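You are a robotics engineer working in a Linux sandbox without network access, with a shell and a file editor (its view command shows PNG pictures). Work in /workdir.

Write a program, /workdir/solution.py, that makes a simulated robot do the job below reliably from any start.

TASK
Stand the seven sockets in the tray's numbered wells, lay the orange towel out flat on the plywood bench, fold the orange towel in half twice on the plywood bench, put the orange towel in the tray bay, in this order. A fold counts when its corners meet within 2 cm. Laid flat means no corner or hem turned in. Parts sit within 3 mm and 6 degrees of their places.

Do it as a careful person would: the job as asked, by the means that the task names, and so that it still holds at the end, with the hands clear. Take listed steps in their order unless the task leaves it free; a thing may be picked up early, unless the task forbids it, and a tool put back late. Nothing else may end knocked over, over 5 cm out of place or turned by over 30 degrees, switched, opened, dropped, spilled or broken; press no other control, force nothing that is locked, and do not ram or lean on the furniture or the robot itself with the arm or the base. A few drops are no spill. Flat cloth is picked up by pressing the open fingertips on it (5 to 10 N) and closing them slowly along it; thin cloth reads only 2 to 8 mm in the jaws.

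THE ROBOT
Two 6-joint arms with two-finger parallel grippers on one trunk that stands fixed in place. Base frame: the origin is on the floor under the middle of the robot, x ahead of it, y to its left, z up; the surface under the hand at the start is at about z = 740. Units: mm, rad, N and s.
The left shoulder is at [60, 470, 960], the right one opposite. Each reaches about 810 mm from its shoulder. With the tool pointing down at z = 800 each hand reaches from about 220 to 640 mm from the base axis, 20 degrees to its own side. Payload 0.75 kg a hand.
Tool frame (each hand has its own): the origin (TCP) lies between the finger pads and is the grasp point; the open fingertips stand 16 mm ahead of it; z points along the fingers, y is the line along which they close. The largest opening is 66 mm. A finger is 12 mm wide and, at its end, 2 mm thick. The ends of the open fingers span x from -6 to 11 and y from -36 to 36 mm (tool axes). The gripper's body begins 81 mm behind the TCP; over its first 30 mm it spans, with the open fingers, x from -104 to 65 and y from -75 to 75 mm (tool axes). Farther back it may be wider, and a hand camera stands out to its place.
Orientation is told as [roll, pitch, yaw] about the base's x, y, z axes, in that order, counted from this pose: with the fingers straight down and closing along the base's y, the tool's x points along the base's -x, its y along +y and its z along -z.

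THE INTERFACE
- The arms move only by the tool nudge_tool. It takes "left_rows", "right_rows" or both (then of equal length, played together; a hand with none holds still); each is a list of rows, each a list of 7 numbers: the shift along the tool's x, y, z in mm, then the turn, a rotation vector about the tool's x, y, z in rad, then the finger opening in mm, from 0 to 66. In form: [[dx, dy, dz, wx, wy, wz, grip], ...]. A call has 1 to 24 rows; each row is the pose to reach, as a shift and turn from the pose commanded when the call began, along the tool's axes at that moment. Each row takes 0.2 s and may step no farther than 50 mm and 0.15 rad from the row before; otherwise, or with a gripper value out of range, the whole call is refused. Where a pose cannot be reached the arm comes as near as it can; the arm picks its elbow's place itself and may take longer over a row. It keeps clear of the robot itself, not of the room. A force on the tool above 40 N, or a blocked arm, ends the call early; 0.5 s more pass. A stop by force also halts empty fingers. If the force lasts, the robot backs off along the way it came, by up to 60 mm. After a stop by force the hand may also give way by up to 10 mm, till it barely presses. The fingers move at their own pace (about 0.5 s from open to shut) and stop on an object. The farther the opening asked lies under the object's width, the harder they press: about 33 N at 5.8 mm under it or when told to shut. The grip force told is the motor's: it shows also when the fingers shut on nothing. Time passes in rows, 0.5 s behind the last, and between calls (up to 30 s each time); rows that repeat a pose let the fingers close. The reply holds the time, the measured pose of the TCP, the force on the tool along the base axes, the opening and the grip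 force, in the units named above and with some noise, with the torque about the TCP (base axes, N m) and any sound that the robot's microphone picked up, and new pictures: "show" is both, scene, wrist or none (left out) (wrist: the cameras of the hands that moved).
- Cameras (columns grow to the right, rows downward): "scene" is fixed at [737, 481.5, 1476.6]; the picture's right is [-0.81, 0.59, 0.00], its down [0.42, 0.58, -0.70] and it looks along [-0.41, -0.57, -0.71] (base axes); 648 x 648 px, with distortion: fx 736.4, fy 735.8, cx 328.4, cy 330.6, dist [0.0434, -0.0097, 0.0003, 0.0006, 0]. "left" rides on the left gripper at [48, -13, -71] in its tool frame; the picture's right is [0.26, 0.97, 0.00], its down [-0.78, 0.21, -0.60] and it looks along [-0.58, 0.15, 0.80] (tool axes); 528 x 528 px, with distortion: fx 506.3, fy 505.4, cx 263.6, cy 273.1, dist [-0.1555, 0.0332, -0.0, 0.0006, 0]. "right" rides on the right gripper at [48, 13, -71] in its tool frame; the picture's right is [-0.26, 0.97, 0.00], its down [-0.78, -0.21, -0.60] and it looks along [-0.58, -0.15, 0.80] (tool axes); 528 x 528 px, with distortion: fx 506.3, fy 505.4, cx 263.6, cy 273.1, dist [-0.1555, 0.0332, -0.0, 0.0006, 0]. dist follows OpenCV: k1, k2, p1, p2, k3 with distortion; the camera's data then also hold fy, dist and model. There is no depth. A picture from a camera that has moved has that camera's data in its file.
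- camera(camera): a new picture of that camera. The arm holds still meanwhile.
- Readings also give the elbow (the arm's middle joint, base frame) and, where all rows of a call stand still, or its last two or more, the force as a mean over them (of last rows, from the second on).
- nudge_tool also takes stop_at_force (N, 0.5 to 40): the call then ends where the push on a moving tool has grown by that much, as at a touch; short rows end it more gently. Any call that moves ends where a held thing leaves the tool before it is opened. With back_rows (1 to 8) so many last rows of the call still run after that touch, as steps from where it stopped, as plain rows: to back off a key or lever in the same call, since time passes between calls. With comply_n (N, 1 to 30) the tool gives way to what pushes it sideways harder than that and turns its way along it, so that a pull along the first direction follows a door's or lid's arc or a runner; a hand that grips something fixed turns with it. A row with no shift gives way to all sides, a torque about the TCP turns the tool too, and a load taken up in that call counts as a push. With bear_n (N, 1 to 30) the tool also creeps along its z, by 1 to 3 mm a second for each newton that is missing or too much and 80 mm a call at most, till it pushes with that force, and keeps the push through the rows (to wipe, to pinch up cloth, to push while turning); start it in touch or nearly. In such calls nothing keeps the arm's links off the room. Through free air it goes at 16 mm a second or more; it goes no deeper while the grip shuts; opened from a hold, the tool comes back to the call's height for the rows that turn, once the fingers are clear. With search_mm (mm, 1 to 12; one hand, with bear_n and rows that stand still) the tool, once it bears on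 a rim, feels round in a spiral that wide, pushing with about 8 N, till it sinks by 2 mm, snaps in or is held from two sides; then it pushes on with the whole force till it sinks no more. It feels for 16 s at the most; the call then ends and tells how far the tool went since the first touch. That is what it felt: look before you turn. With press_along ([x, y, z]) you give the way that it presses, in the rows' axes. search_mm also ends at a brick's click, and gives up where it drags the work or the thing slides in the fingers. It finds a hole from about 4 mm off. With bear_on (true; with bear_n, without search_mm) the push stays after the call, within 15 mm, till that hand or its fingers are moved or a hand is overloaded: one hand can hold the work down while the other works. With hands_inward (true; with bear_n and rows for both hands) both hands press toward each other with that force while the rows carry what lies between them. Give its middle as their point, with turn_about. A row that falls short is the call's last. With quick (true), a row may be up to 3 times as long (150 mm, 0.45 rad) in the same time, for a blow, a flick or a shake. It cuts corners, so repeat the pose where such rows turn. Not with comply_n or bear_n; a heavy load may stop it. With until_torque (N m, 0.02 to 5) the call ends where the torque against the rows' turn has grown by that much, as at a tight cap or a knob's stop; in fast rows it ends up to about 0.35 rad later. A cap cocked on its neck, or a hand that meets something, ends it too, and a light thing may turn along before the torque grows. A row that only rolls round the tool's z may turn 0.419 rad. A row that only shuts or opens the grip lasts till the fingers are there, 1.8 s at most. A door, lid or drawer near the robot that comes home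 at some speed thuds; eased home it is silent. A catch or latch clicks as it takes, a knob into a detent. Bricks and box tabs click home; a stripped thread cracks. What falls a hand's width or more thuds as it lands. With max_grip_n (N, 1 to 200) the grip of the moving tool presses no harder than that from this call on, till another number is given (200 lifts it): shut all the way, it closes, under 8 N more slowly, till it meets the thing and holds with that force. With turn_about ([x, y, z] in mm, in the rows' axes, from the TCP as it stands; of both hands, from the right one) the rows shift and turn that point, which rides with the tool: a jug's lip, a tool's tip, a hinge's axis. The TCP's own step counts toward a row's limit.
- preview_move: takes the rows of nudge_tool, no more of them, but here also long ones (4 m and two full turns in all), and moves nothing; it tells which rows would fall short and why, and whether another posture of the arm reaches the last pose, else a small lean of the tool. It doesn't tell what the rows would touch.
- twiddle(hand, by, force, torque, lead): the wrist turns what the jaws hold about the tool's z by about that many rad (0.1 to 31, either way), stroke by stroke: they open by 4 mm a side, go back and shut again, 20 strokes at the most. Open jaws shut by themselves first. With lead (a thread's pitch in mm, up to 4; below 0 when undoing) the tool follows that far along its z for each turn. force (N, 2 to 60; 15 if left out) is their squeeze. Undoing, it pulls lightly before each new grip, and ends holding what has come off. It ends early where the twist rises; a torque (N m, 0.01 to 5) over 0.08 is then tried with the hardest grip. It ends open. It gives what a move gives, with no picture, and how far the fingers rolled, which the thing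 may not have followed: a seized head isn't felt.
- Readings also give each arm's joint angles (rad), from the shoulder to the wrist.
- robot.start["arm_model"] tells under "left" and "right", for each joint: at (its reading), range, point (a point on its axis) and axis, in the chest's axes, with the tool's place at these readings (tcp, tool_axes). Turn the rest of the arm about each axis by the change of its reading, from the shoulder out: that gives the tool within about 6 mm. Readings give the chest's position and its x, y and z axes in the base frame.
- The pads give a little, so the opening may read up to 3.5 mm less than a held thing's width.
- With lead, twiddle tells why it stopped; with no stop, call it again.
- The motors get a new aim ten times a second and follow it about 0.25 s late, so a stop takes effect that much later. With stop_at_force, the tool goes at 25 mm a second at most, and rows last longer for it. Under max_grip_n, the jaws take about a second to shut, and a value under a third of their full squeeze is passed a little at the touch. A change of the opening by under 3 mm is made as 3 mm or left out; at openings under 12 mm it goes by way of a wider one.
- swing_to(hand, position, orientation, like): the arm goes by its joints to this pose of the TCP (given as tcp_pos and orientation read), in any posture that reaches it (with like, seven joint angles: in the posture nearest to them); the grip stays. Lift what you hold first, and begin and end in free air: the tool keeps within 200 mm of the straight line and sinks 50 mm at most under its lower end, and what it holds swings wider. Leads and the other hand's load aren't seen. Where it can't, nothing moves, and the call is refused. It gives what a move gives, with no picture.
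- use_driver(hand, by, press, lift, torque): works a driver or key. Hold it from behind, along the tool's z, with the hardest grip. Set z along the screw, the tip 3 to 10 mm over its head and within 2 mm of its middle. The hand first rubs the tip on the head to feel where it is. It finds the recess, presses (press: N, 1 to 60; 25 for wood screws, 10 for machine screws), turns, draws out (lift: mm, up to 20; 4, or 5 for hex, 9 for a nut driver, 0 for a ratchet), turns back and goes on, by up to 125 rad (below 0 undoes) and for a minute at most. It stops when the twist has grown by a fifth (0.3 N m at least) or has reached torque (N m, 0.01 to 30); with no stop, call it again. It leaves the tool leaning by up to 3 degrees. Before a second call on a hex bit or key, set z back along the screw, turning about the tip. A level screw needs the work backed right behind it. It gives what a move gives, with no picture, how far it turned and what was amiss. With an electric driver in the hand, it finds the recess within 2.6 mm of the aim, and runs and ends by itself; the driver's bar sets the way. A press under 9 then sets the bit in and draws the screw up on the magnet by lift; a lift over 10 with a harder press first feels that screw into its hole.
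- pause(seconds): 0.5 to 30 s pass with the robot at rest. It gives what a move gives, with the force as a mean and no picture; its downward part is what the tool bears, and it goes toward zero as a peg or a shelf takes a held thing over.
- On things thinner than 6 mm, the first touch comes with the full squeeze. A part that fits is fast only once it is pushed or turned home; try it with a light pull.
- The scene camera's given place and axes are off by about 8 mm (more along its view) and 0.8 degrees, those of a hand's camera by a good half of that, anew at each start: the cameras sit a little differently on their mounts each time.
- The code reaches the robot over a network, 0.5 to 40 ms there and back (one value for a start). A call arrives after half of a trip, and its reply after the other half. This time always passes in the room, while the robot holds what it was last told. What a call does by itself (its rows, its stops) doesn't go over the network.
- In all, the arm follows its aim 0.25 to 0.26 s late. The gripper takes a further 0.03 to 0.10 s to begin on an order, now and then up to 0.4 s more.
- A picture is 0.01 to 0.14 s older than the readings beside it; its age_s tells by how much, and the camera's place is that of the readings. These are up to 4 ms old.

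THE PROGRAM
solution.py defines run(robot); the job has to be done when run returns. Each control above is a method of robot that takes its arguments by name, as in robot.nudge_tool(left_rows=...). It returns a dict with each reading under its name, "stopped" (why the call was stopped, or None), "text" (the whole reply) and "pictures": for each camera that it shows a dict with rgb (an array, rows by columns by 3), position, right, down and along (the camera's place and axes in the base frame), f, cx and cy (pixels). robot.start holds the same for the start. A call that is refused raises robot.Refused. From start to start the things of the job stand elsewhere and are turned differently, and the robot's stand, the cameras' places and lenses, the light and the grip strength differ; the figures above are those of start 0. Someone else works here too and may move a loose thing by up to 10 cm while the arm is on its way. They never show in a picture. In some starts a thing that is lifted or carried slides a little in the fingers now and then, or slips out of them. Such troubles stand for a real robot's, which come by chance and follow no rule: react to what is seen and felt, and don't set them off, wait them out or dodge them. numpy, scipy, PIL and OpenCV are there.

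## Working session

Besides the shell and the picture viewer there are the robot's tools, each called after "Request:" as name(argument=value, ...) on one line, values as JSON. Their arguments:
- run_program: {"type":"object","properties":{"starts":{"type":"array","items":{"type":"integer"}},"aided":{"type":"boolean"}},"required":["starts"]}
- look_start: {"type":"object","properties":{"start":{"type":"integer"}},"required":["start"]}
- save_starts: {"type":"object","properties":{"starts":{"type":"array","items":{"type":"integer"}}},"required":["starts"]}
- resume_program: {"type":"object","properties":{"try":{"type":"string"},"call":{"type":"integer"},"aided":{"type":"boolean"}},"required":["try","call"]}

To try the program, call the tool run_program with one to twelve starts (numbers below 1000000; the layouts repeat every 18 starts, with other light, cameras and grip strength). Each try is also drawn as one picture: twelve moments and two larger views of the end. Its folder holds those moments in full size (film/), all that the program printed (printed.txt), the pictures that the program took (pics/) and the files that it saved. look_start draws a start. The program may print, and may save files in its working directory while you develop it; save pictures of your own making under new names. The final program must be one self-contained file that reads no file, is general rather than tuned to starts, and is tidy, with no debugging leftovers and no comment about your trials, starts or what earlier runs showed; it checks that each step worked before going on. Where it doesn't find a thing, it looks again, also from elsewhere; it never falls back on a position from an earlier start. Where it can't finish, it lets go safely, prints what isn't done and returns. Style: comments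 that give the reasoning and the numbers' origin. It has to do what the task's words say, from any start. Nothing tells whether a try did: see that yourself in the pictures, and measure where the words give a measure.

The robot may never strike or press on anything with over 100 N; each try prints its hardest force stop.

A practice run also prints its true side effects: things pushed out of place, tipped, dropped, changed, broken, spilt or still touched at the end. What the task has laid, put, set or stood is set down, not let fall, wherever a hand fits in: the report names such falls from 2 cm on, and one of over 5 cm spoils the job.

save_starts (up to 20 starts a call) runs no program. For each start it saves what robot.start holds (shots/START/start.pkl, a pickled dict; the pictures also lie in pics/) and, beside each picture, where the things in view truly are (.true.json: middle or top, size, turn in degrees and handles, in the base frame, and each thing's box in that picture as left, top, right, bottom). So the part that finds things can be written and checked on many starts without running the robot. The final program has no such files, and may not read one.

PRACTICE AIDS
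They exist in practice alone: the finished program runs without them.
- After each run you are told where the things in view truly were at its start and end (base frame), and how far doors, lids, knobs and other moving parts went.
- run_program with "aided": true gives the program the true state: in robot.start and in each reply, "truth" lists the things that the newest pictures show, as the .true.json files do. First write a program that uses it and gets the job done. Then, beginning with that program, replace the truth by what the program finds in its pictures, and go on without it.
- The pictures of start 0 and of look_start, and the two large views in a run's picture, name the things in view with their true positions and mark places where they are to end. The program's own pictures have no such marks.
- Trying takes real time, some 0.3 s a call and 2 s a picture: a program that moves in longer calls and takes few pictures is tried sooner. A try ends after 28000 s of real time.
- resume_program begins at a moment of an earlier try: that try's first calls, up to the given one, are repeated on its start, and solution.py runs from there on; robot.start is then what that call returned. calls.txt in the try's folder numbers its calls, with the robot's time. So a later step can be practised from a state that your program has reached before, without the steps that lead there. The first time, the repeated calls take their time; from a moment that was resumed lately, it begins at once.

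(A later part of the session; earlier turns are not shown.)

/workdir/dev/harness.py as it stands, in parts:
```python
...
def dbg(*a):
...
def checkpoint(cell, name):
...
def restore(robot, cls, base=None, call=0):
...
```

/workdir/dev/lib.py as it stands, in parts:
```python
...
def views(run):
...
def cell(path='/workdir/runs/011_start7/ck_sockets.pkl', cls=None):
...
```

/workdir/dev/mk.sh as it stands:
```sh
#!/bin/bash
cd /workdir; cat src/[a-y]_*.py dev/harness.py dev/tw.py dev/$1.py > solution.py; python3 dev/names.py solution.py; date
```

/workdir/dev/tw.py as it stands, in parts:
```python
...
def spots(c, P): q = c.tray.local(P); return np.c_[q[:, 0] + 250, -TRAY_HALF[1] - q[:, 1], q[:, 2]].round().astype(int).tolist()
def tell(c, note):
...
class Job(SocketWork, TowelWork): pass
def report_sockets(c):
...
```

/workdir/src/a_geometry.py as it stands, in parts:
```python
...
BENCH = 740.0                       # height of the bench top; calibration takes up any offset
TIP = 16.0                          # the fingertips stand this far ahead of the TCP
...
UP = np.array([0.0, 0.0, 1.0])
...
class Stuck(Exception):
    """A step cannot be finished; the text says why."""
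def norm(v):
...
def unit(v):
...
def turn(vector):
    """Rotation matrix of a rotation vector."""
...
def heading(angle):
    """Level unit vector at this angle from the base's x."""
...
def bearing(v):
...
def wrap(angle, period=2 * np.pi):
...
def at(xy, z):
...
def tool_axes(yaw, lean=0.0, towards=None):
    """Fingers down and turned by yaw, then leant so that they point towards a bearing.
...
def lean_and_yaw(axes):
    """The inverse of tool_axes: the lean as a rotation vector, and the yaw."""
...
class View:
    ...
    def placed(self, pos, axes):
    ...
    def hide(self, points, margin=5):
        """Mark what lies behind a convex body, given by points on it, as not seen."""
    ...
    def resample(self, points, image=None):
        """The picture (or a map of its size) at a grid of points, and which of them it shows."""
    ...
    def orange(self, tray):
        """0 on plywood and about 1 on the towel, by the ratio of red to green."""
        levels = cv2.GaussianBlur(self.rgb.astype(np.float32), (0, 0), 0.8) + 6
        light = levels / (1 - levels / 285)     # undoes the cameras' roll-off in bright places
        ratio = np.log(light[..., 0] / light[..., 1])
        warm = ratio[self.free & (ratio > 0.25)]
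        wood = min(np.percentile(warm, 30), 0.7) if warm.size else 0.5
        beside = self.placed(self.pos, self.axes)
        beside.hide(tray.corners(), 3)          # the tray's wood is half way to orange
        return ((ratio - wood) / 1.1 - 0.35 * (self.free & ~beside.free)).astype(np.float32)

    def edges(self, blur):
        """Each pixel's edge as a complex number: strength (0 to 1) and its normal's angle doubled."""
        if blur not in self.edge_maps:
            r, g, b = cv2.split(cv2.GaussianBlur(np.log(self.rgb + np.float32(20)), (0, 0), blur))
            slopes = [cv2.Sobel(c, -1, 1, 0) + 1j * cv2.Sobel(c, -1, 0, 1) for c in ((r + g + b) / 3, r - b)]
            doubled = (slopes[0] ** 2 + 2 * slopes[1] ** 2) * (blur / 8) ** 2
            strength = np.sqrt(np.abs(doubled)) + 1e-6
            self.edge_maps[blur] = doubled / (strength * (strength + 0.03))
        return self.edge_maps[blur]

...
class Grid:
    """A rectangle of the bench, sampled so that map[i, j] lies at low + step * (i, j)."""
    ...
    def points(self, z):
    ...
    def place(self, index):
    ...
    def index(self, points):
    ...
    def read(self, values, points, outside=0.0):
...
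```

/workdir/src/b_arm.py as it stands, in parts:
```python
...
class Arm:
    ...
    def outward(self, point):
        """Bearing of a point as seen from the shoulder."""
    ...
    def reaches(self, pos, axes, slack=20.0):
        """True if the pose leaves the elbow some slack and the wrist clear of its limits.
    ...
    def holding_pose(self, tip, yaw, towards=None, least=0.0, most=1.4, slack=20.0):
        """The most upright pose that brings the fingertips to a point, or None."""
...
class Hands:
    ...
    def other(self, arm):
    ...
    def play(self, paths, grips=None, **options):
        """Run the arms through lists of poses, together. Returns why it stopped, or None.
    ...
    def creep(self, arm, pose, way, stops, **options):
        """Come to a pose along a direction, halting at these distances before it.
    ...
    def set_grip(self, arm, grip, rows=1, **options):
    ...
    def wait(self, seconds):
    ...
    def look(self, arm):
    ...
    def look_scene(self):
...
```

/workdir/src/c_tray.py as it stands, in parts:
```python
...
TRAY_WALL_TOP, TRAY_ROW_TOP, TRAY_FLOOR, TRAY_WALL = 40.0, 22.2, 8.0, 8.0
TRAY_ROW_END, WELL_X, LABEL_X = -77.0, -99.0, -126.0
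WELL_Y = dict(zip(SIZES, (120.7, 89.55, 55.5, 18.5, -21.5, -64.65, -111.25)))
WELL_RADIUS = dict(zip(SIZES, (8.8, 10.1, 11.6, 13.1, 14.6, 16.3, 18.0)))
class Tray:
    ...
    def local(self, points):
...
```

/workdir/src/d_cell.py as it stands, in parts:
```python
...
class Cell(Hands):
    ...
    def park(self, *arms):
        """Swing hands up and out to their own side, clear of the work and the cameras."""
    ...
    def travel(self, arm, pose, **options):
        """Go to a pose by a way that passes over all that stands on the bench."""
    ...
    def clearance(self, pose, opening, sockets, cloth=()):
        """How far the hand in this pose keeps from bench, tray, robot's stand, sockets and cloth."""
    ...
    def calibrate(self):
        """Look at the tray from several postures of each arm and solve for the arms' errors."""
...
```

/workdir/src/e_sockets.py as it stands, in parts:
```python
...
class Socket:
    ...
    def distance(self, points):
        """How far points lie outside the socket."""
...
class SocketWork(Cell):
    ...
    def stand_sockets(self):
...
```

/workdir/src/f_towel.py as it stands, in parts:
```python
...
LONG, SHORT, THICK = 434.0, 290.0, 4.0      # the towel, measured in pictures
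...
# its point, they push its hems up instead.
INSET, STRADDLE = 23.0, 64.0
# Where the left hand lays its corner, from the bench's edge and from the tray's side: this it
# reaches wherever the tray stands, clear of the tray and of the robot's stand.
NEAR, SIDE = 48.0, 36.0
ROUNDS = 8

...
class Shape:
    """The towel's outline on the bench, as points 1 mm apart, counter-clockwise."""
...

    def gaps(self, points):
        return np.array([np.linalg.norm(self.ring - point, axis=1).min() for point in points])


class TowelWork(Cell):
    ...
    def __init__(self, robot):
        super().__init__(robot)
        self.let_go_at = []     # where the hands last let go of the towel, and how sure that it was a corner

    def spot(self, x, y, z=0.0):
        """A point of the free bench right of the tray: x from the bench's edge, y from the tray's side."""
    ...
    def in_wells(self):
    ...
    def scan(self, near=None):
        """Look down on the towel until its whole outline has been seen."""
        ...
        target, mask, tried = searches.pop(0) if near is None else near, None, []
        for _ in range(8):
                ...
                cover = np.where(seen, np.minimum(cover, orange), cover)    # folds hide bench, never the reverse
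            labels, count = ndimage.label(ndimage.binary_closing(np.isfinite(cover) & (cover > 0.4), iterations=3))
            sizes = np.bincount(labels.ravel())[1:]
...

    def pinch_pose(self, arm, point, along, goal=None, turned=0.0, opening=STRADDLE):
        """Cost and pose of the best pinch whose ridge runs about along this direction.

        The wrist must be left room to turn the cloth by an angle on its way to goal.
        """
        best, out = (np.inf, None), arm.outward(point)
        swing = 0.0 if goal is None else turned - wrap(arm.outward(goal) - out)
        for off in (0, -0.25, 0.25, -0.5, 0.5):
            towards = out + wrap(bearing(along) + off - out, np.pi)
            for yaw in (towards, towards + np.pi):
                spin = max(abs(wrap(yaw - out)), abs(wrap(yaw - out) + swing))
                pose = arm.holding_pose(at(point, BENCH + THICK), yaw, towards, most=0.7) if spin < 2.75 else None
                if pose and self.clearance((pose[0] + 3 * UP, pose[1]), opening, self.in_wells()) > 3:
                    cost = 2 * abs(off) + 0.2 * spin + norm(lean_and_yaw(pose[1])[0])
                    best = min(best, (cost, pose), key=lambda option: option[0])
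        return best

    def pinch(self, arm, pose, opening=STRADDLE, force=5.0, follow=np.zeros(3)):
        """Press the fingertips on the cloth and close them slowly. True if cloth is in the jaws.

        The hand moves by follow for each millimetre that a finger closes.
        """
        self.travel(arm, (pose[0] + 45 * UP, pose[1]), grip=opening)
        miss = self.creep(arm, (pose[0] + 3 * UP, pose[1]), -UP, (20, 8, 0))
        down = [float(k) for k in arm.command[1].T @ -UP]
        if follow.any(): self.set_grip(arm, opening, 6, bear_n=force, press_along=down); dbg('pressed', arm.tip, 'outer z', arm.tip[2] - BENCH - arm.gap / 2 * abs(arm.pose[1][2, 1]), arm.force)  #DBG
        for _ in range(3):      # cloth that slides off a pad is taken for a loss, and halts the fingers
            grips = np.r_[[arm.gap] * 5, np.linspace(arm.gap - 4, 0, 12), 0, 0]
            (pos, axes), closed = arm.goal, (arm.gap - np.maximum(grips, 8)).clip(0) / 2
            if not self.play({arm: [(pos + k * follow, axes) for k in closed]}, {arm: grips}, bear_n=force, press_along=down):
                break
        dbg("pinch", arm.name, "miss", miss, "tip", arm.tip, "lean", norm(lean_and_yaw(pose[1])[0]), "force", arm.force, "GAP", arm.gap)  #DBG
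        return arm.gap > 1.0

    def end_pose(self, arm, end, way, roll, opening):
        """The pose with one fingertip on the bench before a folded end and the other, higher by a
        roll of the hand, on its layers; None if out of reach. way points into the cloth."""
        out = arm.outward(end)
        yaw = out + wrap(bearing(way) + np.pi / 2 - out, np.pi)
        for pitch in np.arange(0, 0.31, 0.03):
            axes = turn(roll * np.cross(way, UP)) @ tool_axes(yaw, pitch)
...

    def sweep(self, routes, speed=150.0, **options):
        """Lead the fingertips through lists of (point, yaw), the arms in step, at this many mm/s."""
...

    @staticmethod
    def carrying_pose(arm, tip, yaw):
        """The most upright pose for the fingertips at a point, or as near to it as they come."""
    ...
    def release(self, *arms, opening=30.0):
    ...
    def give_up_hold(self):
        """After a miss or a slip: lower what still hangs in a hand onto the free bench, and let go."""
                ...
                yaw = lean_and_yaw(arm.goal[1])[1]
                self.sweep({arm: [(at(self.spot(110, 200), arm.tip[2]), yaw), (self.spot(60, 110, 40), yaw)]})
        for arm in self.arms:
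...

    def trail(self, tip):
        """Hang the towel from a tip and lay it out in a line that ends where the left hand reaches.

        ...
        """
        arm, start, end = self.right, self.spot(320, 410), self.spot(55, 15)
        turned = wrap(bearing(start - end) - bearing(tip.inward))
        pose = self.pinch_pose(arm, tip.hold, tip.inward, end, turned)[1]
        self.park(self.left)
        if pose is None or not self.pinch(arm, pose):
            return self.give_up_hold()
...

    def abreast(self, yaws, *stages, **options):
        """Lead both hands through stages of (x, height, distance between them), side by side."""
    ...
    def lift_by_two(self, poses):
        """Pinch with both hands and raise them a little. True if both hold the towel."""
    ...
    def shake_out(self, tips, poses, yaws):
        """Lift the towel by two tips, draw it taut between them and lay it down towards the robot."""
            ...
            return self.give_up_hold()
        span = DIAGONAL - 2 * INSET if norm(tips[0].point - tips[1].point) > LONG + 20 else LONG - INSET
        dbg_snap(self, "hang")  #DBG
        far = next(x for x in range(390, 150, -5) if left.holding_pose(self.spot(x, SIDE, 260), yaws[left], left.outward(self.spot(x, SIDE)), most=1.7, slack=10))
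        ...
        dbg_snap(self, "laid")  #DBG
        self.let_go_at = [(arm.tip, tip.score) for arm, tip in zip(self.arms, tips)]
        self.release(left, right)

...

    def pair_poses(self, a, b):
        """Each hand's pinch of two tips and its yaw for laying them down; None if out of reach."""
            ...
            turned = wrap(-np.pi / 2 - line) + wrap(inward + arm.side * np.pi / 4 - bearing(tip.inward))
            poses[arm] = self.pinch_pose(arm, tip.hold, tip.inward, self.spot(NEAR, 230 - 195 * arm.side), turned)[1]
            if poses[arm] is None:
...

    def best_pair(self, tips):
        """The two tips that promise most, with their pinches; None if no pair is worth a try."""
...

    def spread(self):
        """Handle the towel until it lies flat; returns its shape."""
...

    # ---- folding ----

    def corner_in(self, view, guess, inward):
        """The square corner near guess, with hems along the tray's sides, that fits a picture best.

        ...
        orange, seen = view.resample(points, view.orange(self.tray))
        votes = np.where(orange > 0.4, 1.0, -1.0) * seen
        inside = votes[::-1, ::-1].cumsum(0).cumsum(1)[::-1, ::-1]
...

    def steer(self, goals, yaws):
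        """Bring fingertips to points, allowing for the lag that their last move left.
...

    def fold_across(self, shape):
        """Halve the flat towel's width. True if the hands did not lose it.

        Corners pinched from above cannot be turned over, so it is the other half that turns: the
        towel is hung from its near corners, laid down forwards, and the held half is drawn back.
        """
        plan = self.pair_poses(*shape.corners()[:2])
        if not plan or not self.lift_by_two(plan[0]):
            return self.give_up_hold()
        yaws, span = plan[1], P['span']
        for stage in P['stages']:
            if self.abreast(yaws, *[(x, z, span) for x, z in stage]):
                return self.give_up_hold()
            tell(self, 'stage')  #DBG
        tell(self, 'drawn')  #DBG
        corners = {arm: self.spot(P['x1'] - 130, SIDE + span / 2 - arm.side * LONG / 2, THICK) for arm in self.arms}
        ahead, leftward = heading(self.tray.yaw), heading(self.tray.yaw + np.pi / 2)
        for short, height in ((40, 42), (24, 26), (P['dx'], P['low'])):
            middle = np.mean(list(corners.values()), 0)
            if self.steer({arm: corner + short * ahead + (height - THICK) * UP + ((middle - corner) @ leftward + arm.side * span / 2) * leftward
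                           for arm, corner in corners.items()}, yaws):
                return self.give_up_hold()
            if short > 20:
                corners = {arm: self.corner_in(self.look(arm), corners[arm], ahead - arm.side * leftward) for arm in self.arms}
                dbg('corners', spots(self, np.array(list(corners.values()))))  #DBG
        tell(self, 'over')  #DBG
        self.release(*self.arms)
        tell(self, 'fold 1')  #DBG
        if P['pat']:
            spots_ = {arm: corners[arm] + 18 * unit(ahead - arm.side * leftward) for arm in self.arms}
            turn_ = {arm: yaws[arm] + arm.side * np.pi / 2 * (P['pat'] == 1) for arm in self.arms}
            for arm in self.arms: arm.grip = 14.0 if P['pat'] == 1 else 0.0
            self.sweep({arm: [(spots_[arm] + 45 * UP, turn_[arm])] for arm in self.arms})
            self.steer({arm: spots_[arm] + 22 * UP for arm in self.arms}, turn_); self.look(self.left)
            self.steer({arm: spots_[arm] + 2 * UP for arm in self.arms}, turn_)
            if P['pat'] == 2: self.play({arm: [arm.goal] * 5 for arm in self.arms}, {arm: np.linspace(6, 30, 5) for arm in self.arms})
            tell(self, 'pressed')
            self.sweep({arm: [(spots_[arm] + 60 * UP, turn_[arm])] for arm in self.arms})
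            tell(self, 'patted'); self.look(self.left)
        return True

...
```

View /tmp/o.png

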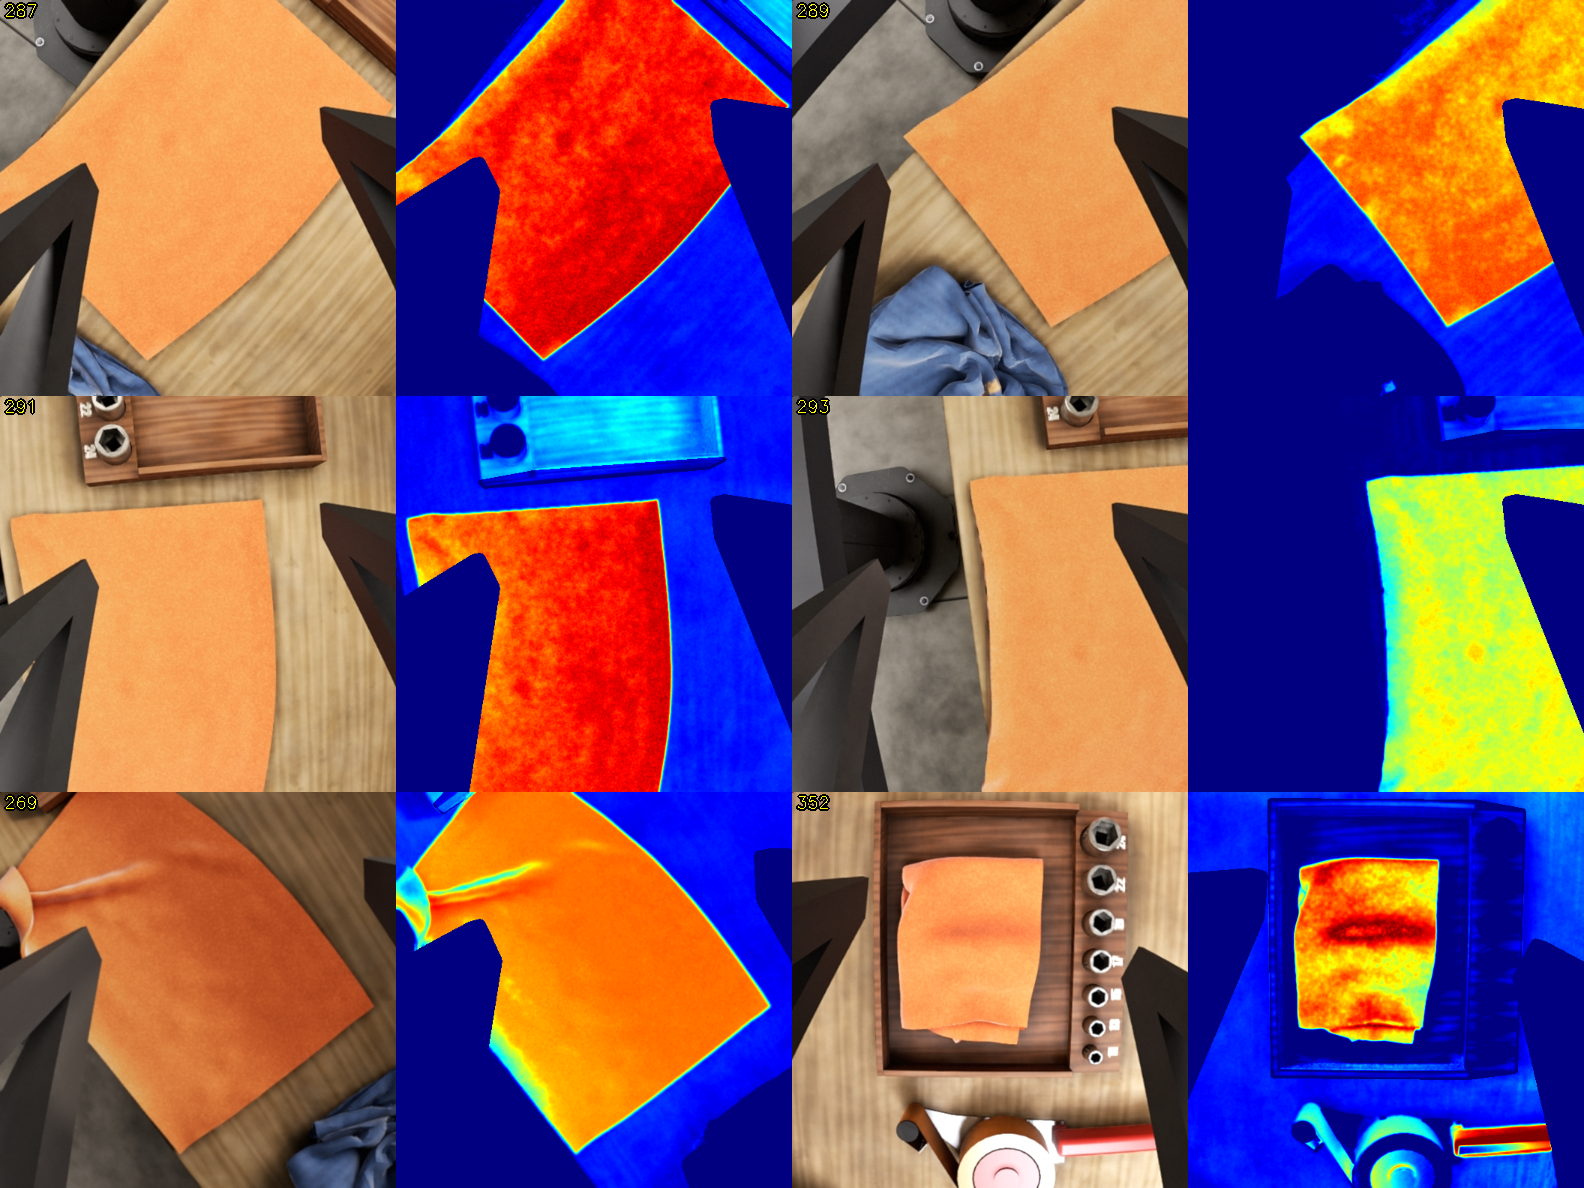

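```bash
cd /workdir/dev; cat > q7.py <<'E'
from lib import *
def ratio(v):
    levels = cv2.GaussianBlur(v.rgb.astype(np.float32), (0, 0), 0.8) + 6
    light = levels / (1 - levels / 285)
    return np.log(light[..., 0] / light[..., 1])
for run in ('022_start0','022_start1','022_start2','022_start11','011_start5','011_start7','011_start15'):
    vs=views(run)
    for cam in ('left','right'):
        out=[]; tr=[]
        for v in vs:
            if v.cam==cam and v.tag in('scan','survey'):
                r=ratio(v); g=Grid(v.tray.place(-235,-560,0),v.tray.place(250,140,0),4).points(740)
                a,seen=v.resample(g,r); d=v.tray.distance(g); w=a[seen&(d>25)&(a>0.1)&(a<0.72)]; t=a[seen&(d<-15)&(v.tray.local(g)[...,0]>-60)]
                if len(w)>500: out.append(np.percentile(w,[10,50,85]))
                if len(t)>200: tr.append(np.percentile(t,[50,95]))
        if out: out=np.array(out); print(run,cam,len(out),'wood med range',out[:,1].min().round(2),out[:,1].max().round(2),'p10,85',out.mean(0),'tray',np.min(tr,0) if tr else '',np.max(tr,0) if tr else '')
E
python3 q7.py
```

```text
022_start0 left 14 wood med range 0.47 0.57 p10,85 [0.39 0.5  0.53] tray [0.71 0.81] [0.84 0.95]
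022_start0 right 24 wood med range 0.46 0.59 p10,85 [0.47 0.51 0.54] tray [0.69 0.74] [0.8 0.9]
022_start1 left 3 wood med range 0.5 0.59 p10,85 [0.46 0.55 0.59] tray [0.79 0.89] [0.87 0.99]
022_start1 right 8 wood med range 0.48 0.56 p10,85 [0.47 0.52 0.54] tray [0.63 0.73] [0.69 1.06]
022_start2 left 5 wood med range 0.32 0.41 p10,85 [0.33 0.36 0.39] tray [0.7  0.77] [0.81 0.88]
022_start2 right 13 wood med range 0.44 0.59 p10,85 [0.45 0.49 0.52] tray [0.76 0.83] [0.9  0.99]
022_start11 left 2 wood med range 0.54 0.64 p10,85 [0.36 0.59 0.69] tray [0.71 0.78] [0.72 0.78]
022_start11 right 9 wood med range 0.39 0.54 p10,85 [0.41 0.46 0.52] tray [0.67 0.72] [0.68 1.02]
011_start5 left 2 wood med range 0.51 0.53 p10,85 [0.37 0.52 0.58] tray [0.79 0.88] [0.83 0.94]
011_start5 right 1 wood med range 0.59 0.59 p10,85 [0.43 0.59 0.63] tray [0.79 0.86] [0.79 0.86]
011_start7 left 2 wood med range 0.61 0.62 p10,85 [0.44 0.62 0.66] tray [0.91 1.03] [1.03 1.18]
011_start7 right 11 wood med range 0.45 0.52 p10,85 [0.44 0.48 0.52] tray [0.66 0.71] [0.84 0.91]
011_start15 left 5 wood med range 0.37 0.45 p10,85 [0.36 0.39 0.42] tray [0.71 0.76] [0.77 0.83]
011_start15 right 2 wood med range 0.43 0.44 p10,85 [0.39 0.44 0.47] tray [0.76 0.84] [0.77 0.86]
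```

```bash
cd /workdir; cp -r src src_bak_1430; python3 - <<'E'
p='src/a_geometry.py'; s=open(p).read()
a=s.index("        warm = ratio[self.free & (ratio > 0.25)]"); b=s.index("    def edges(self")
s=s[:a]+"""        beside = self.placed(self.pos, self.axes)
        beside.hide(tray.corners(), 3)
        plywood = ratio[beside.free & (ratio > 0.25) & (ratio < 0.7)]
        orange = (ratio - (np.median(plywood) if plywood.size > 2000 else 0.5)) / 1.1
        return np.where(beside.free, orange, (orange - 0.38) / 0.62).astype(np.float32)    # the tray's wood reads 0.2 to 0.5

"""+s[b:]
open(p,'w').write(s)

p='src/f_towel.py'; s=open(p).read()
s=s.replace("INSET, STRADDLE = 23.0, 64.0","INSET, STRADDLE = 21.0, 64.0\nSPAN = 410.0        # between the hands when a long hem is just taut")
s=s.replace("NEAR, SIDE = 48.0, 36.0\nROUNDS = 8","NEAR, SIDE = 48.0, 44.0\nROUNDS = 24         # a job without mishap takes seven")
s=s.replace("""    def gaps(self, points):
        return np.array([np.linalg.norm(self.ring - point, axis=1).min() for point in points])
""","""    def fits(self, length, width, short, over):
        \"\"\"True if this is a rectangle with straight sides, none too short or too long by so much.\"\"\"
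        corners = np.array([tip.point for tip in self.corners()])
        sides = np.linalg.norm(corners - np.roll(corners, -1, 0), axis=1)
        sides = np.roll(sides, int(sides[0] < sides[1])) - [length, width, length, width]
        rim = np.linspace(corners, np.roll(corners, -1, 0), 16).reshape(-1, 1, 3)
        bow = np.linalg.norm(rim - self.ring, axis=2).min(1).max()
        dbg("fits", length, width, sides, bow, self.area / length / width) if abs(self.area / length / width - 1) < 0.2 else None  #DBG
        return -short < sides.min() and sides.max() < over and bow < 18 and self.area > 0.95 * length * width
""")
s=s.replace("cover > 0.4), iterations=3","cover > 0.3), iterations=3").replace("np.where(orange > 0.4, 1.0, -1.0)","np.where(orange > 0.3, 1.0, -1.0)")

a=s.index("    def pinch_pose"); b=s.index("    def sweep")
s=s[:a]+'''    def pinch_pose(self, arm, point, along, goal=None, turned=0.0, opening=STRADDLE):
        """The best pose for a pinch whose ridge runs about along this direction, or None.

        The wrist must be left room to turn the cloth by an angle on its way to goal.
        """
        best, out = (np.inf, None), arm.outward(point)
        swing = 0.0 if goal is None else turned - wrap(arm.outward(goal) - out)
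        for off in (0, -0.25, 0.25, -0.5, 0.5) if (point - self.spot(0, 0)) @ heading(self.tray.yaw) > 6 else ():
            towards = out + wrap(bearing(along) + off - out, np.pi)
            for yaw in (towards, towards + np.pi):
                spin = max(abs(wrap(yaw - out)), abs(wrap(yaw - out) + swing))
                pose = arm.holding_pose(point + THICK * UP, yaw, towards, most=0.7) if spin < 2.75 else None
                if pose and self.clearance((pose[0] + 3 * UP, pose[1]), opening, self.in_wells()) > 3:
                    cost = 2 * abs(off) + 0.2 * spin + norm(lean_and_yaw(pose[1])[0])
                    best = min(best, (cost, pose), key=lambda option: option[0])
        return best[1]

    def pinch(self, arm, pose, opening=STRADDLE, force=5.0, follow=np.zeros(3)):
        """Press the fingertips on the cloth and close them slowly. True if cloth is in the jaws.

        The hand moves by follow for each millimetre that a finger closes.
        """
        self.park(*[other for other in self.arms if other is not arm and other.grip > 0])
        self.travel(arm, (pose[0] + 45 * UP, pose[1]), grip=opening)
        miss = self.creep(arm, (pose[0] + 3 * UP, pose[1]), -UP, (20, 8, 0))
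        press = dict(bear_n=force, press_along=[float(k) for k in arm.command[1].T @ -UP])
        if force > 5:
            self.set_grip(arm, opening, 6, **press)
            dbg('pressed', arm.tip, 'outer z', arm.tip[2] - BENCH - arm.gap / 2 * abs(arm.pose[1][2, 1]), arm.force)  #DBG
        for _ in range(3):      # cloth that slides off a pad is taken for a loss, and halts the fingers
            grips = np.r_[[arm.gap] * 5, np.linspace(arm.gap - 4, 0, 12), 0, 0]
            (pos, axes), closed = arm.goal, (arm.gap - np.maximum(grips, 8)).clip(0) / 2
            if not self.play({arm: [(pos + k * follow, axes) for k in closed]}, {arm: grips}, **press):
                break
        dbg("pinch", arm.name, "miss", miss, "tip", arm.tip, "lean", norm(lean_and_yaw(pose[1])[0]), "force", arm.force, "GAP", arm.gap)  #DBG
        return arm.gap > 1.0

    def end_pose(self, arm, end, way, layers):
        """The pose with one fingertip on the bench before a folded end and the other on its layers.

        way points into the cloth. The hand is rolled by the layers' thickness. None if out of reach.
        """
        out, (roll, opening) = arm.outward(end), END_PINCH[layers]
        yaw = out + wrap(bearing(way) + np.pi / 2 - out, np.pi)
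        for pitch in np.arange(0, 0.31, 0.03):
            axes = turn(roll * np.cross(way, UP)) @ tool_axes(yaw, pitch)
            across = axes[:, 1] * np.sign(axes[:, 1] @ way)
            pos = end - 8 * way + opening / 2 * across - TIP * axes[:, 2]
            if arm.reaches(pos, axes) and self.clearance((pos + 3 * UP, axes), opening, self.in_wells()) > 3:
                return pos, axes
        return None

    def pinch_end(self, arm, pose, way, layers):
        """Push a folded end up against the finger that stays on it. True if all layers are in the jaws."""
        self.pinch(arm, pose, END_PINCH[layers][1], 10.0, way - abs(pose[1][2, 1]) * UP)
        return arm.gap > 2.0 * layers

'''+s[b:]
s=s.replace("NEAR, SIDE = 48.0, 44.0","NEAR, SIDE = 48.0, 44.0\nEND_PINCH = {2: (0.19, 42.0), 4: (0.34, 46.0)}      # by layers: the hand's roll and opening")
s=s.replace("self.pinch_pose(arm, tip.hold, tip.inward, end, turned)[1]\n        self.park(self.left)","self.pinch_pose(arm, tip.hold, tip.inward, end, turned)")
s=s.replace("self.spot(NEAR, 230 - 195 * arm.side), turned)[1]","self.spot(NEAR, 230 - 195 * arm.side), turned)")
s=s.replace("else LONG - INSET\n","else SPAN\n")
a=s.index("    @staticmethod\n    def flaws"); b=s.index("    def pair_poses")
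s=s[:a]+s[b:]

a=s.index("    def spread(self):"); b=s.index("    # ---- folding ----")
s=s[:a]+'''    def spread(self, shape):
        """Take the towel a step nearer to lying flat."""
        tips = shape.tips()
        for point, score in self.let_go_at:     # a corner stays creased from the pinch
            for tip in sorted(tips, key=lambda tip: norm(tip.hold - point))[:1]:
                tip.score = max(tip.score, 0.9 * score) if norm(tip.hold - point) < 30 else tip.score
        self.let_go_at = []
        pair = self.best_pair(tips)
        if pair:
            return self.shake_out(*pair)
        tips = [tip for tip in tips if self.trail_pose(tip)[0]]
        if not tips:
            return self.upset(shape)
        return self.trail(max(tips, key=lambda tip: (0.15 + tip.score) * norm(tip.point - shape.middle) ** 2))

    def upset(self, shape):
        """Lift the towel by its top layer alone, so that any folds fall open, and lay it on the free bench."""
        inward = [unit(shape.middle - point) for point in shape.ring[::40]]
        places = [(shape.middle, heading(k * np.pi / 4)) for k in range(4)]
        places += [(point + 45 * way, way) for point, way in zip(shape.ring[::40], inward)]
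        self.random.shuffle(places)
        for point, along in places:
            for arm in self.arms[::-1]:
                # The layers' height is not known: the fingers feel their way down from above them.
                pose = self.pinch_pose(arm, at(point, BENCH + 30), along, opening=44.0)
                if pose and self.clearance((pose[0] - 18 * UP, pose[1]), 44.0, self.in_wells()) > 3:
                    if self.pinch(arm, pose, 44.0, 7.0):
                        self.sweep({arm: [(at(point, BENCH + 400), lean_and_yaw(pose[1])[1])]})
                    return self.give_up_hold()
        raise Stuck("the towel lies out of reach")

'''+s[b:]
s=s.replace("""        arm, start, end = self.right, self.spot(320, 410), self.spot(55, 15)
        turned = wrap(bearing(start - end) - bearing(tip.inward))
        pose = self.pinch_pose(arm, tip.hold, tip.inward, end, turned)
        if pose is None or not self.pinch(arm, pose):
""","""        arm, (pose, start, end, turned) = self.right, self.trail_pose(tip)
        if not self.pinch(arm, pose):
""")
s=s.replace("""    def trail(self, tip):""","""    def trail_pose(self, tip):
        \"\"\"The right hand's pinch for trail (or None), the line's two ends and the turn on the way.\"\"\"
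        start, end = self.spot(320, 410), self.spot(55, 15)
        turned = wrap(bearing(start - end) - bearing(tip.inward))
        return self.pinch_pose(self.right, tip.hold, tip.inward, end, turned), start, end, turned

    def trail(self, tip):""")
s=s.replace("""        self.let_go_at = [(arm.tip, tip.score) for arm, tip in zip(self.arms, tips)]""",
"""        self.let_go_at = [(arm.tip, 1.0 if span > SPAN else tip.score) for arm, tip in zip(self.arms, tips)]""")
s=s.replace("""and how sure that it was a corner
""","""and how sure that it was a corner
        self.random = np.random.default_rng(0)
""")
s=s.replace("""[(at(self.spot(110, 200), arm.tip[2]), yaw), (self.spot(60, 110, 40), yaw)]""","""[(at(self.spot(230, 200), arm.tip[2]), yaw), (self.spot(80, 90, 40), yaw)]""")

a=s.index("    def fold_across")
s=s[:a]+'''    def fold_across(self, shape):
        """Halve the flat towel's width.

        Corners pinched from above cannot be turned over, so it is the other half that turns: the
        towel is hung from its near corners, laid down forwards, and the held half is drawn back.
        """
        plan = self.pair_poses(*shape.corners()[:2])
        if not plan or not self.lift_by_two(plan[0]):
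            return self.give_up_hold()
        yaws, ahead, leftward = plan[1], heading(self.tray.yaw), heading(self.tray.yaw + np.pi / 2)
        # Lowered behind the bench's edge and drawn over it, the free hem cannot tuck under.
        for stages in (((30, 150), (-25, 300)), ((-25, 200),), ((60, 190), (172, 165)), ((172, 115), (127, 100))):
            if self.abreast(yaws, *[(x, z, SPAN) for x, z in stages]):
                return self.give_up_hold()
            self.wait(0.7)      # lets the swing die down
        tell(self, 'drawn')  #DBG
        corners = {arm: self.spot(42, SIDE + SPAN / 2 - arm.side * LONG / 2, THICK) for arm in self.arms}
        for short, height in ((40, 38), (24, 22), (10, 9)):
            # The inner layer has the shorter way round the second fold, so it is set back a little.
            middle = np.mean(list(corners.values()), 0) + 3 * leftward
            if self.steer({arm: corner + short * ahead + height * UP + ((middle - corner) @ leftward + arm.side * SPAN / 2) * leftward
                           for arm, corner in corners.items()}, yaws):
                return self.give_up_hold()
            if short > 20:
                corners = {arm: self.corner_in(self.look(arm), corners[arm], ahead - arm.side * leftward) for arm in self.arms}
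                dbg('corners', spots(self, np.array(list(corners.values()))))  #DBG
        tell(self, 'over')  #DBG
        self.release(*self.arms)
        # The pinches leave ridges; a pat with the fingertips across them lays those down.
        ridges = {arm: corners[arm] + 18 * unit(ahead - arm.side * leftward) for arm in self.arms}
        yaws = {arm: yaws[arm] + arm.side * np.pi / 2 for arm in self.arms}
        self.sweep({arm: [(ridges[arm] + 45 * UP, yaws[arm])] for arm in self.arms}, grips={arm: 14.0 for arm in self.arms})
        for height in (22, 2):
            self.steer({arm: ridges[arm] + height * UP for arm in self.arms}, yaws)
        self.sweep({arm: [(ridges[arm] + 60 * UP, yaws[arm])] for arm in self.arms})
        tell(self, 'fold 1')  #DBG

    def fold_along(self, shape):
        """Lay the right end of the folded strip on its left end."""
        arm, (a, b, c, d) = self.right, (tip.point for tip in shape.corners())
        way, part = unit(a + d - b - c), 0.42       # the hems are limper than the fold, so hold nearer to them
        pose = self.end_pose(arm, b + part * (c - b), way, 2)
        if pose is None or not self.pinch_end(arm, pose, way, 2):
            return self.give_up_hold()
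        hold, goal, yaw = at(arm.tip, BENCH), a + part * (d - a) - 17 * way, lean_and_yaw(pose[1])[1]
        route = [(hold + 25 * way + 60 * UP, yaw), (hold + 110 * way + 165 * UP, yaw)]
        yaw += wrap(bearing(d - a) - bearing(np.cross(way, UP)))
        route += [(goal - k * way + z * UP, yaw) for k, z in ((190, 165), (80, 120), (35, 70))]
        if self.sweep({arm: route}) or any(self.steer({arm: goal - k * way + z * UP}, {arm: yaw}) for k, z in ((10, 40), (0, 18))):
            return self.give_up_hold()
        tell(self, 'over')  #DBG
        self.release(arm)
        tell(self, 'fold 2')  #DBG

    def stow(self, shape):
        """Carry the folded towel into the bay by its open end, which keeps the layers together.

        Where the left hand does not reach that end, the right one takes it and turns it about.
        """
        a, b, c, d = (tip.point for tip in shape.corners())
        way = unit(b + c - a - d)
        goals = {arm: self.tray.place(BAY_X, 82 * arm.side, TRAY_FLOOR) for arm in self.arms}
        plans = ((arm, self.end_pose(arm, a + part * (d - a), way, 4)) for part in (0.45, 0.4, 0.35, 0.3) for arm in self.arms
                 if arm.holding_pose(goals[arm], 0, arm.outward(goals[arm]), most=0.5))
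        arm, pose = next((plan for plan in plans if plan[1]), (None, None))
        if pose is None or not self.pinch_end(arm, pose, way, 4):
            return self.give_up_hold()
        self.look(arm); tell(self, 'pinched')  #DBG
        hold, yaw, trailing = at(arm.tip, BENCH), lean_and_yaw(pose[1])[1], heading(self.tray.yaw - arm.side * np.pi / 2)
        route = [(hold + 30 * way + 90 * UP, yaw), (hold + 60 * way + 275 * UP, yaw)]
        yaw += bearing(trailing) - bearing(way)
        route += [(goals[arm] + 172 * trailing + 265 * UP, yaw)]
        # The fold touches down near the bay's end, and the hand comes down on an arc round it.
        arc = [(goals[arm] + k * trailing + z * UP, yaw) for k, z in ((172, 205), (145, 180), (85, 160), (35, 115), (8, 55))]
        if self.sweep({arm: route}) or self.sweep({arm: arc}, 100) or self.steer({arm: goals[arm] + 14 * UP}, {arm: yaw}):
            return self.give_up_hold()
        tell(self, 'over'); self.look(arm)  #DBG
        self.release(arm, opening=40.0)
        tell(self, 'stowed'); self.look(arm)  #DBG

    def handle_towel(self):
        """Spread, fold and stow the towel, going by its outline after each step.

        A step that missed is tried again; one that spoilt the folds sends the work back to spreading.
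        """
        steps = (self.spread, self.fold_across, self.fold_along, self.stow)
        stage, repeats = 0, 0
        for _ in range(ROUNDS):
            shape = self.scan((self.spot(170, 230), self.spot(120, 240), self.spot(120, 140), self.tray.pos)[stage])
            in_bay = (np.abs(self.tray.local(shape.ring) - [BAY_X, 0, 0])[:, :2] < BAY_HALF + 4).all()
            packet = shape.fits(LONG / 2, SHORT / 2, *((45, 25) if in_bay else (16, 18)))
            shown = (True, shape.fits(LONG, SHORT, 16, 12), shape.fits(LONG, SHORT / 2, 14, 15), packet, packet and in_bay)
            before, stage = stage, max(k for k in (0, 1, stage, stage + 1) if shown[k])
            repeats = repeats + 1 if stage == before > 0 else 0
            dbg("STAGE", before, stage, repeats)  #DBG
            if stage == len(steps):
                return
            if stage < before or repeats > 2:
                stage = 0
                self.upset(shape)
            else:
                steps[stage](shape)
        raise Stuck("the towel is not " + ("laid flat", "folded", "folded twice", "in the bay")[stage])
'''
open(p,'w').write(s)
p='src/c_tray.py'; s=open(p).read()
s=s.replace("TRAY_ROW_END, WELL_X, LABEL_X = -77.0, -99.0, -126.0","TRAY_ROW_END, WELL_X, LABEL_X = -77.0, -99.0, -126.0\nBAY_X, BAY_HALF = 25.0, np.array([101.5, 137.0])")
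open(p,'w').write(s)
E
cat > dev/t10.py <<'E'
def experiment(robot):
    if robot.start['t'] < 1:
        c = Job(robot); c.calibrate()
        try: c.stand_sockets()
        except Stuck as e: dbg('STUCK', e)
        c.park(*c.arms); checkpoint(c, 'sockets'); c.look_scene(); report_sockets(c)
    else:
        c = restore(robot, Job); c.random = np.random.default_rng(0)
    global ROUNDS; ROUNDS = 11
    try: c.handle_towel()
    except Stuck as e: dbg('STUCK', e)
    c.park(*c.arms); tell(c, 'END'); report_sockets(c)
E
dev/mk.sh t10 && python3 -c "import solution"; grep -n "pinch_pose" src/f_towel.py
```

```text
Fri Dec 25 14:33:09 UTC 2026
149:    def pinch_pose(self, arm, point, along, goal=None, turned=0.0, opening=STRADDLE):
250:        return self.pinch_pose(self.right, tip.hold, tip.inward, end, turned), start, end, turned
301:            poses[arm] = self.pinch_pose(arm, tip.hold, tip.inward, self.spot(NEAR, 230 - 195 * arm.side), turned)
351:                pose = self.pinch_pose(arm, at(point, BENCH + 30), along, opening=44.0)
```

```bash
cd /workdir/dev; cat > q8.py <<'E'
from lib import *
c=cell('/workdir/runs/022_start1/ck_spread.pkl'); c.random=np.random.default_rng(0)
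for run in ('022_start0','022_start1','022_start2','022_start11','034_start1','035_start1','032_start1'):
  for s in pickle.load(open(f'/workdir/runs/{run}/scans.pkl','rb')):
    g=Grid(s['low'],s['low']+np.array(s['shape'])-1.001,1.0); g.shape=s['shape']
    m=np.unpackbits(s['mask'])[:np.prod(s['shape'])].reshape(s['shape']).astype(bool); sh=Shape(g,m)
    print(run,s['call'],sh.fits(LONG,SHORT,16,12),sh.fits(LONG,SHORT/2,14,15),sh.fits(LONG/2,SHORT/2,16,18))
import types
c.pinch=lambda *a:(print('pinch',a[0].name,a[1][0]),False)[1]; c.give_up_hold=lambda:None
t=time.time(); c.upset(sh); print(time.time()-t); c.let_go_at=[]; c.spread(sh); print(time.time()-t)
E
python3 q8.py | grep -v "False False False"
```

```text
fits 217.0 145.0 [-11.93 -42.22  13.94  47.66] 35.52586259504938 1.0624228975391299
fits 434.0 145.0 [  36.94 -128.16   64.19  -75.44] 85.08110700121232 1.171684362209154
fits 434.0 145.0 [  88.64  146.73 -233.99  139.51] 47.88348342854651 1.1811328317590268
fits 434.0 290.0 [-37.73  -2.8   -2.96  -3.31] 22.102263253795694 0.9425065213097392
fits 217.0 145.0 [  18.51   77.35 -135.1    74.48] 17.15909105118839 1.11738788452234
fits 434.0 145.0 [  71.45 -136.38  100.15  -80.8 ] 76.04575345251432 0.8194912187742327
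fits 434.0 145.0 [  94.48  139.83 -232.55  144.01] 45.270188615091854 1.170184093771228
fits 434.0 290.0 [-10.24  -0.03   2.82   0.39] 10.818293846557431 1.0000157377819983
022_start1 270 True False False
fits 217.0 145.0 [-137.06   72.67    9.23   71.96] 28.592685067336895 1.0759715796327707
fits 434.0 145.0 [  8.34  59.54 -67.85 -54.89] 32.93206223037863 0.9047642784052722
fits 434.0 290.0 [-31.39  -3.2    0.76  -3.51] 21.15542114894471 0.9436029761192131
fits 217.0 145.0 [-119.39   66.47   13.48   42.48] 40.1196585126511 1.101407159042133
fits 434.0 145.0 [  87.44  134.7   -18.48 -133.92] 19.065183794416914 0.892562736581795
fits 434.0 290.0 [-51.35   6.39 -24.14 -62.37] 19.646851689195884 0.864522702195747
fits 434.0 145.0 [ 5.42 -4.71  9.16  1.04] 5.624720636077178 1.0463124291052468
034_start1 319 False True False
fits 217.0 145.0 [ 6.31  5.04 -0.68  1.2 ] 3.5722567100931903 1.069726325516939
034_start1 349 False False True
fits 434.0 145.0 [-0.76 -4.1   3.8   1.84] 5.12564530659562 1.0303065764616304
035_start1 314 False True False
fits 217.0 145.0 [ 9.8   5.44 -3.04 -1.21] 8.733319982037294 1.1195942161442105
035_start1 332 False False True
fits 217.0 145.0 [ -9.18   7.09 -38.99 -15.94] 11.962639538046119 0.9520541528044124
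fits 434.0 145.0 [ 2.3  -6.37  2.    0.86] 5.5277188134138315 1.0338622136332594
032_start1 313 False True False
fits 217.0 145.0 [ 4.56  6.33 -6.21  2.83] 6.5008479863498465 1.1045049808023297
032_start1 334 False False True
pinch right [329.5   11.49 790.  ]
0.005389690399169922
pinch right [321.5   59.64 759.88]
0.02954697608947754
```

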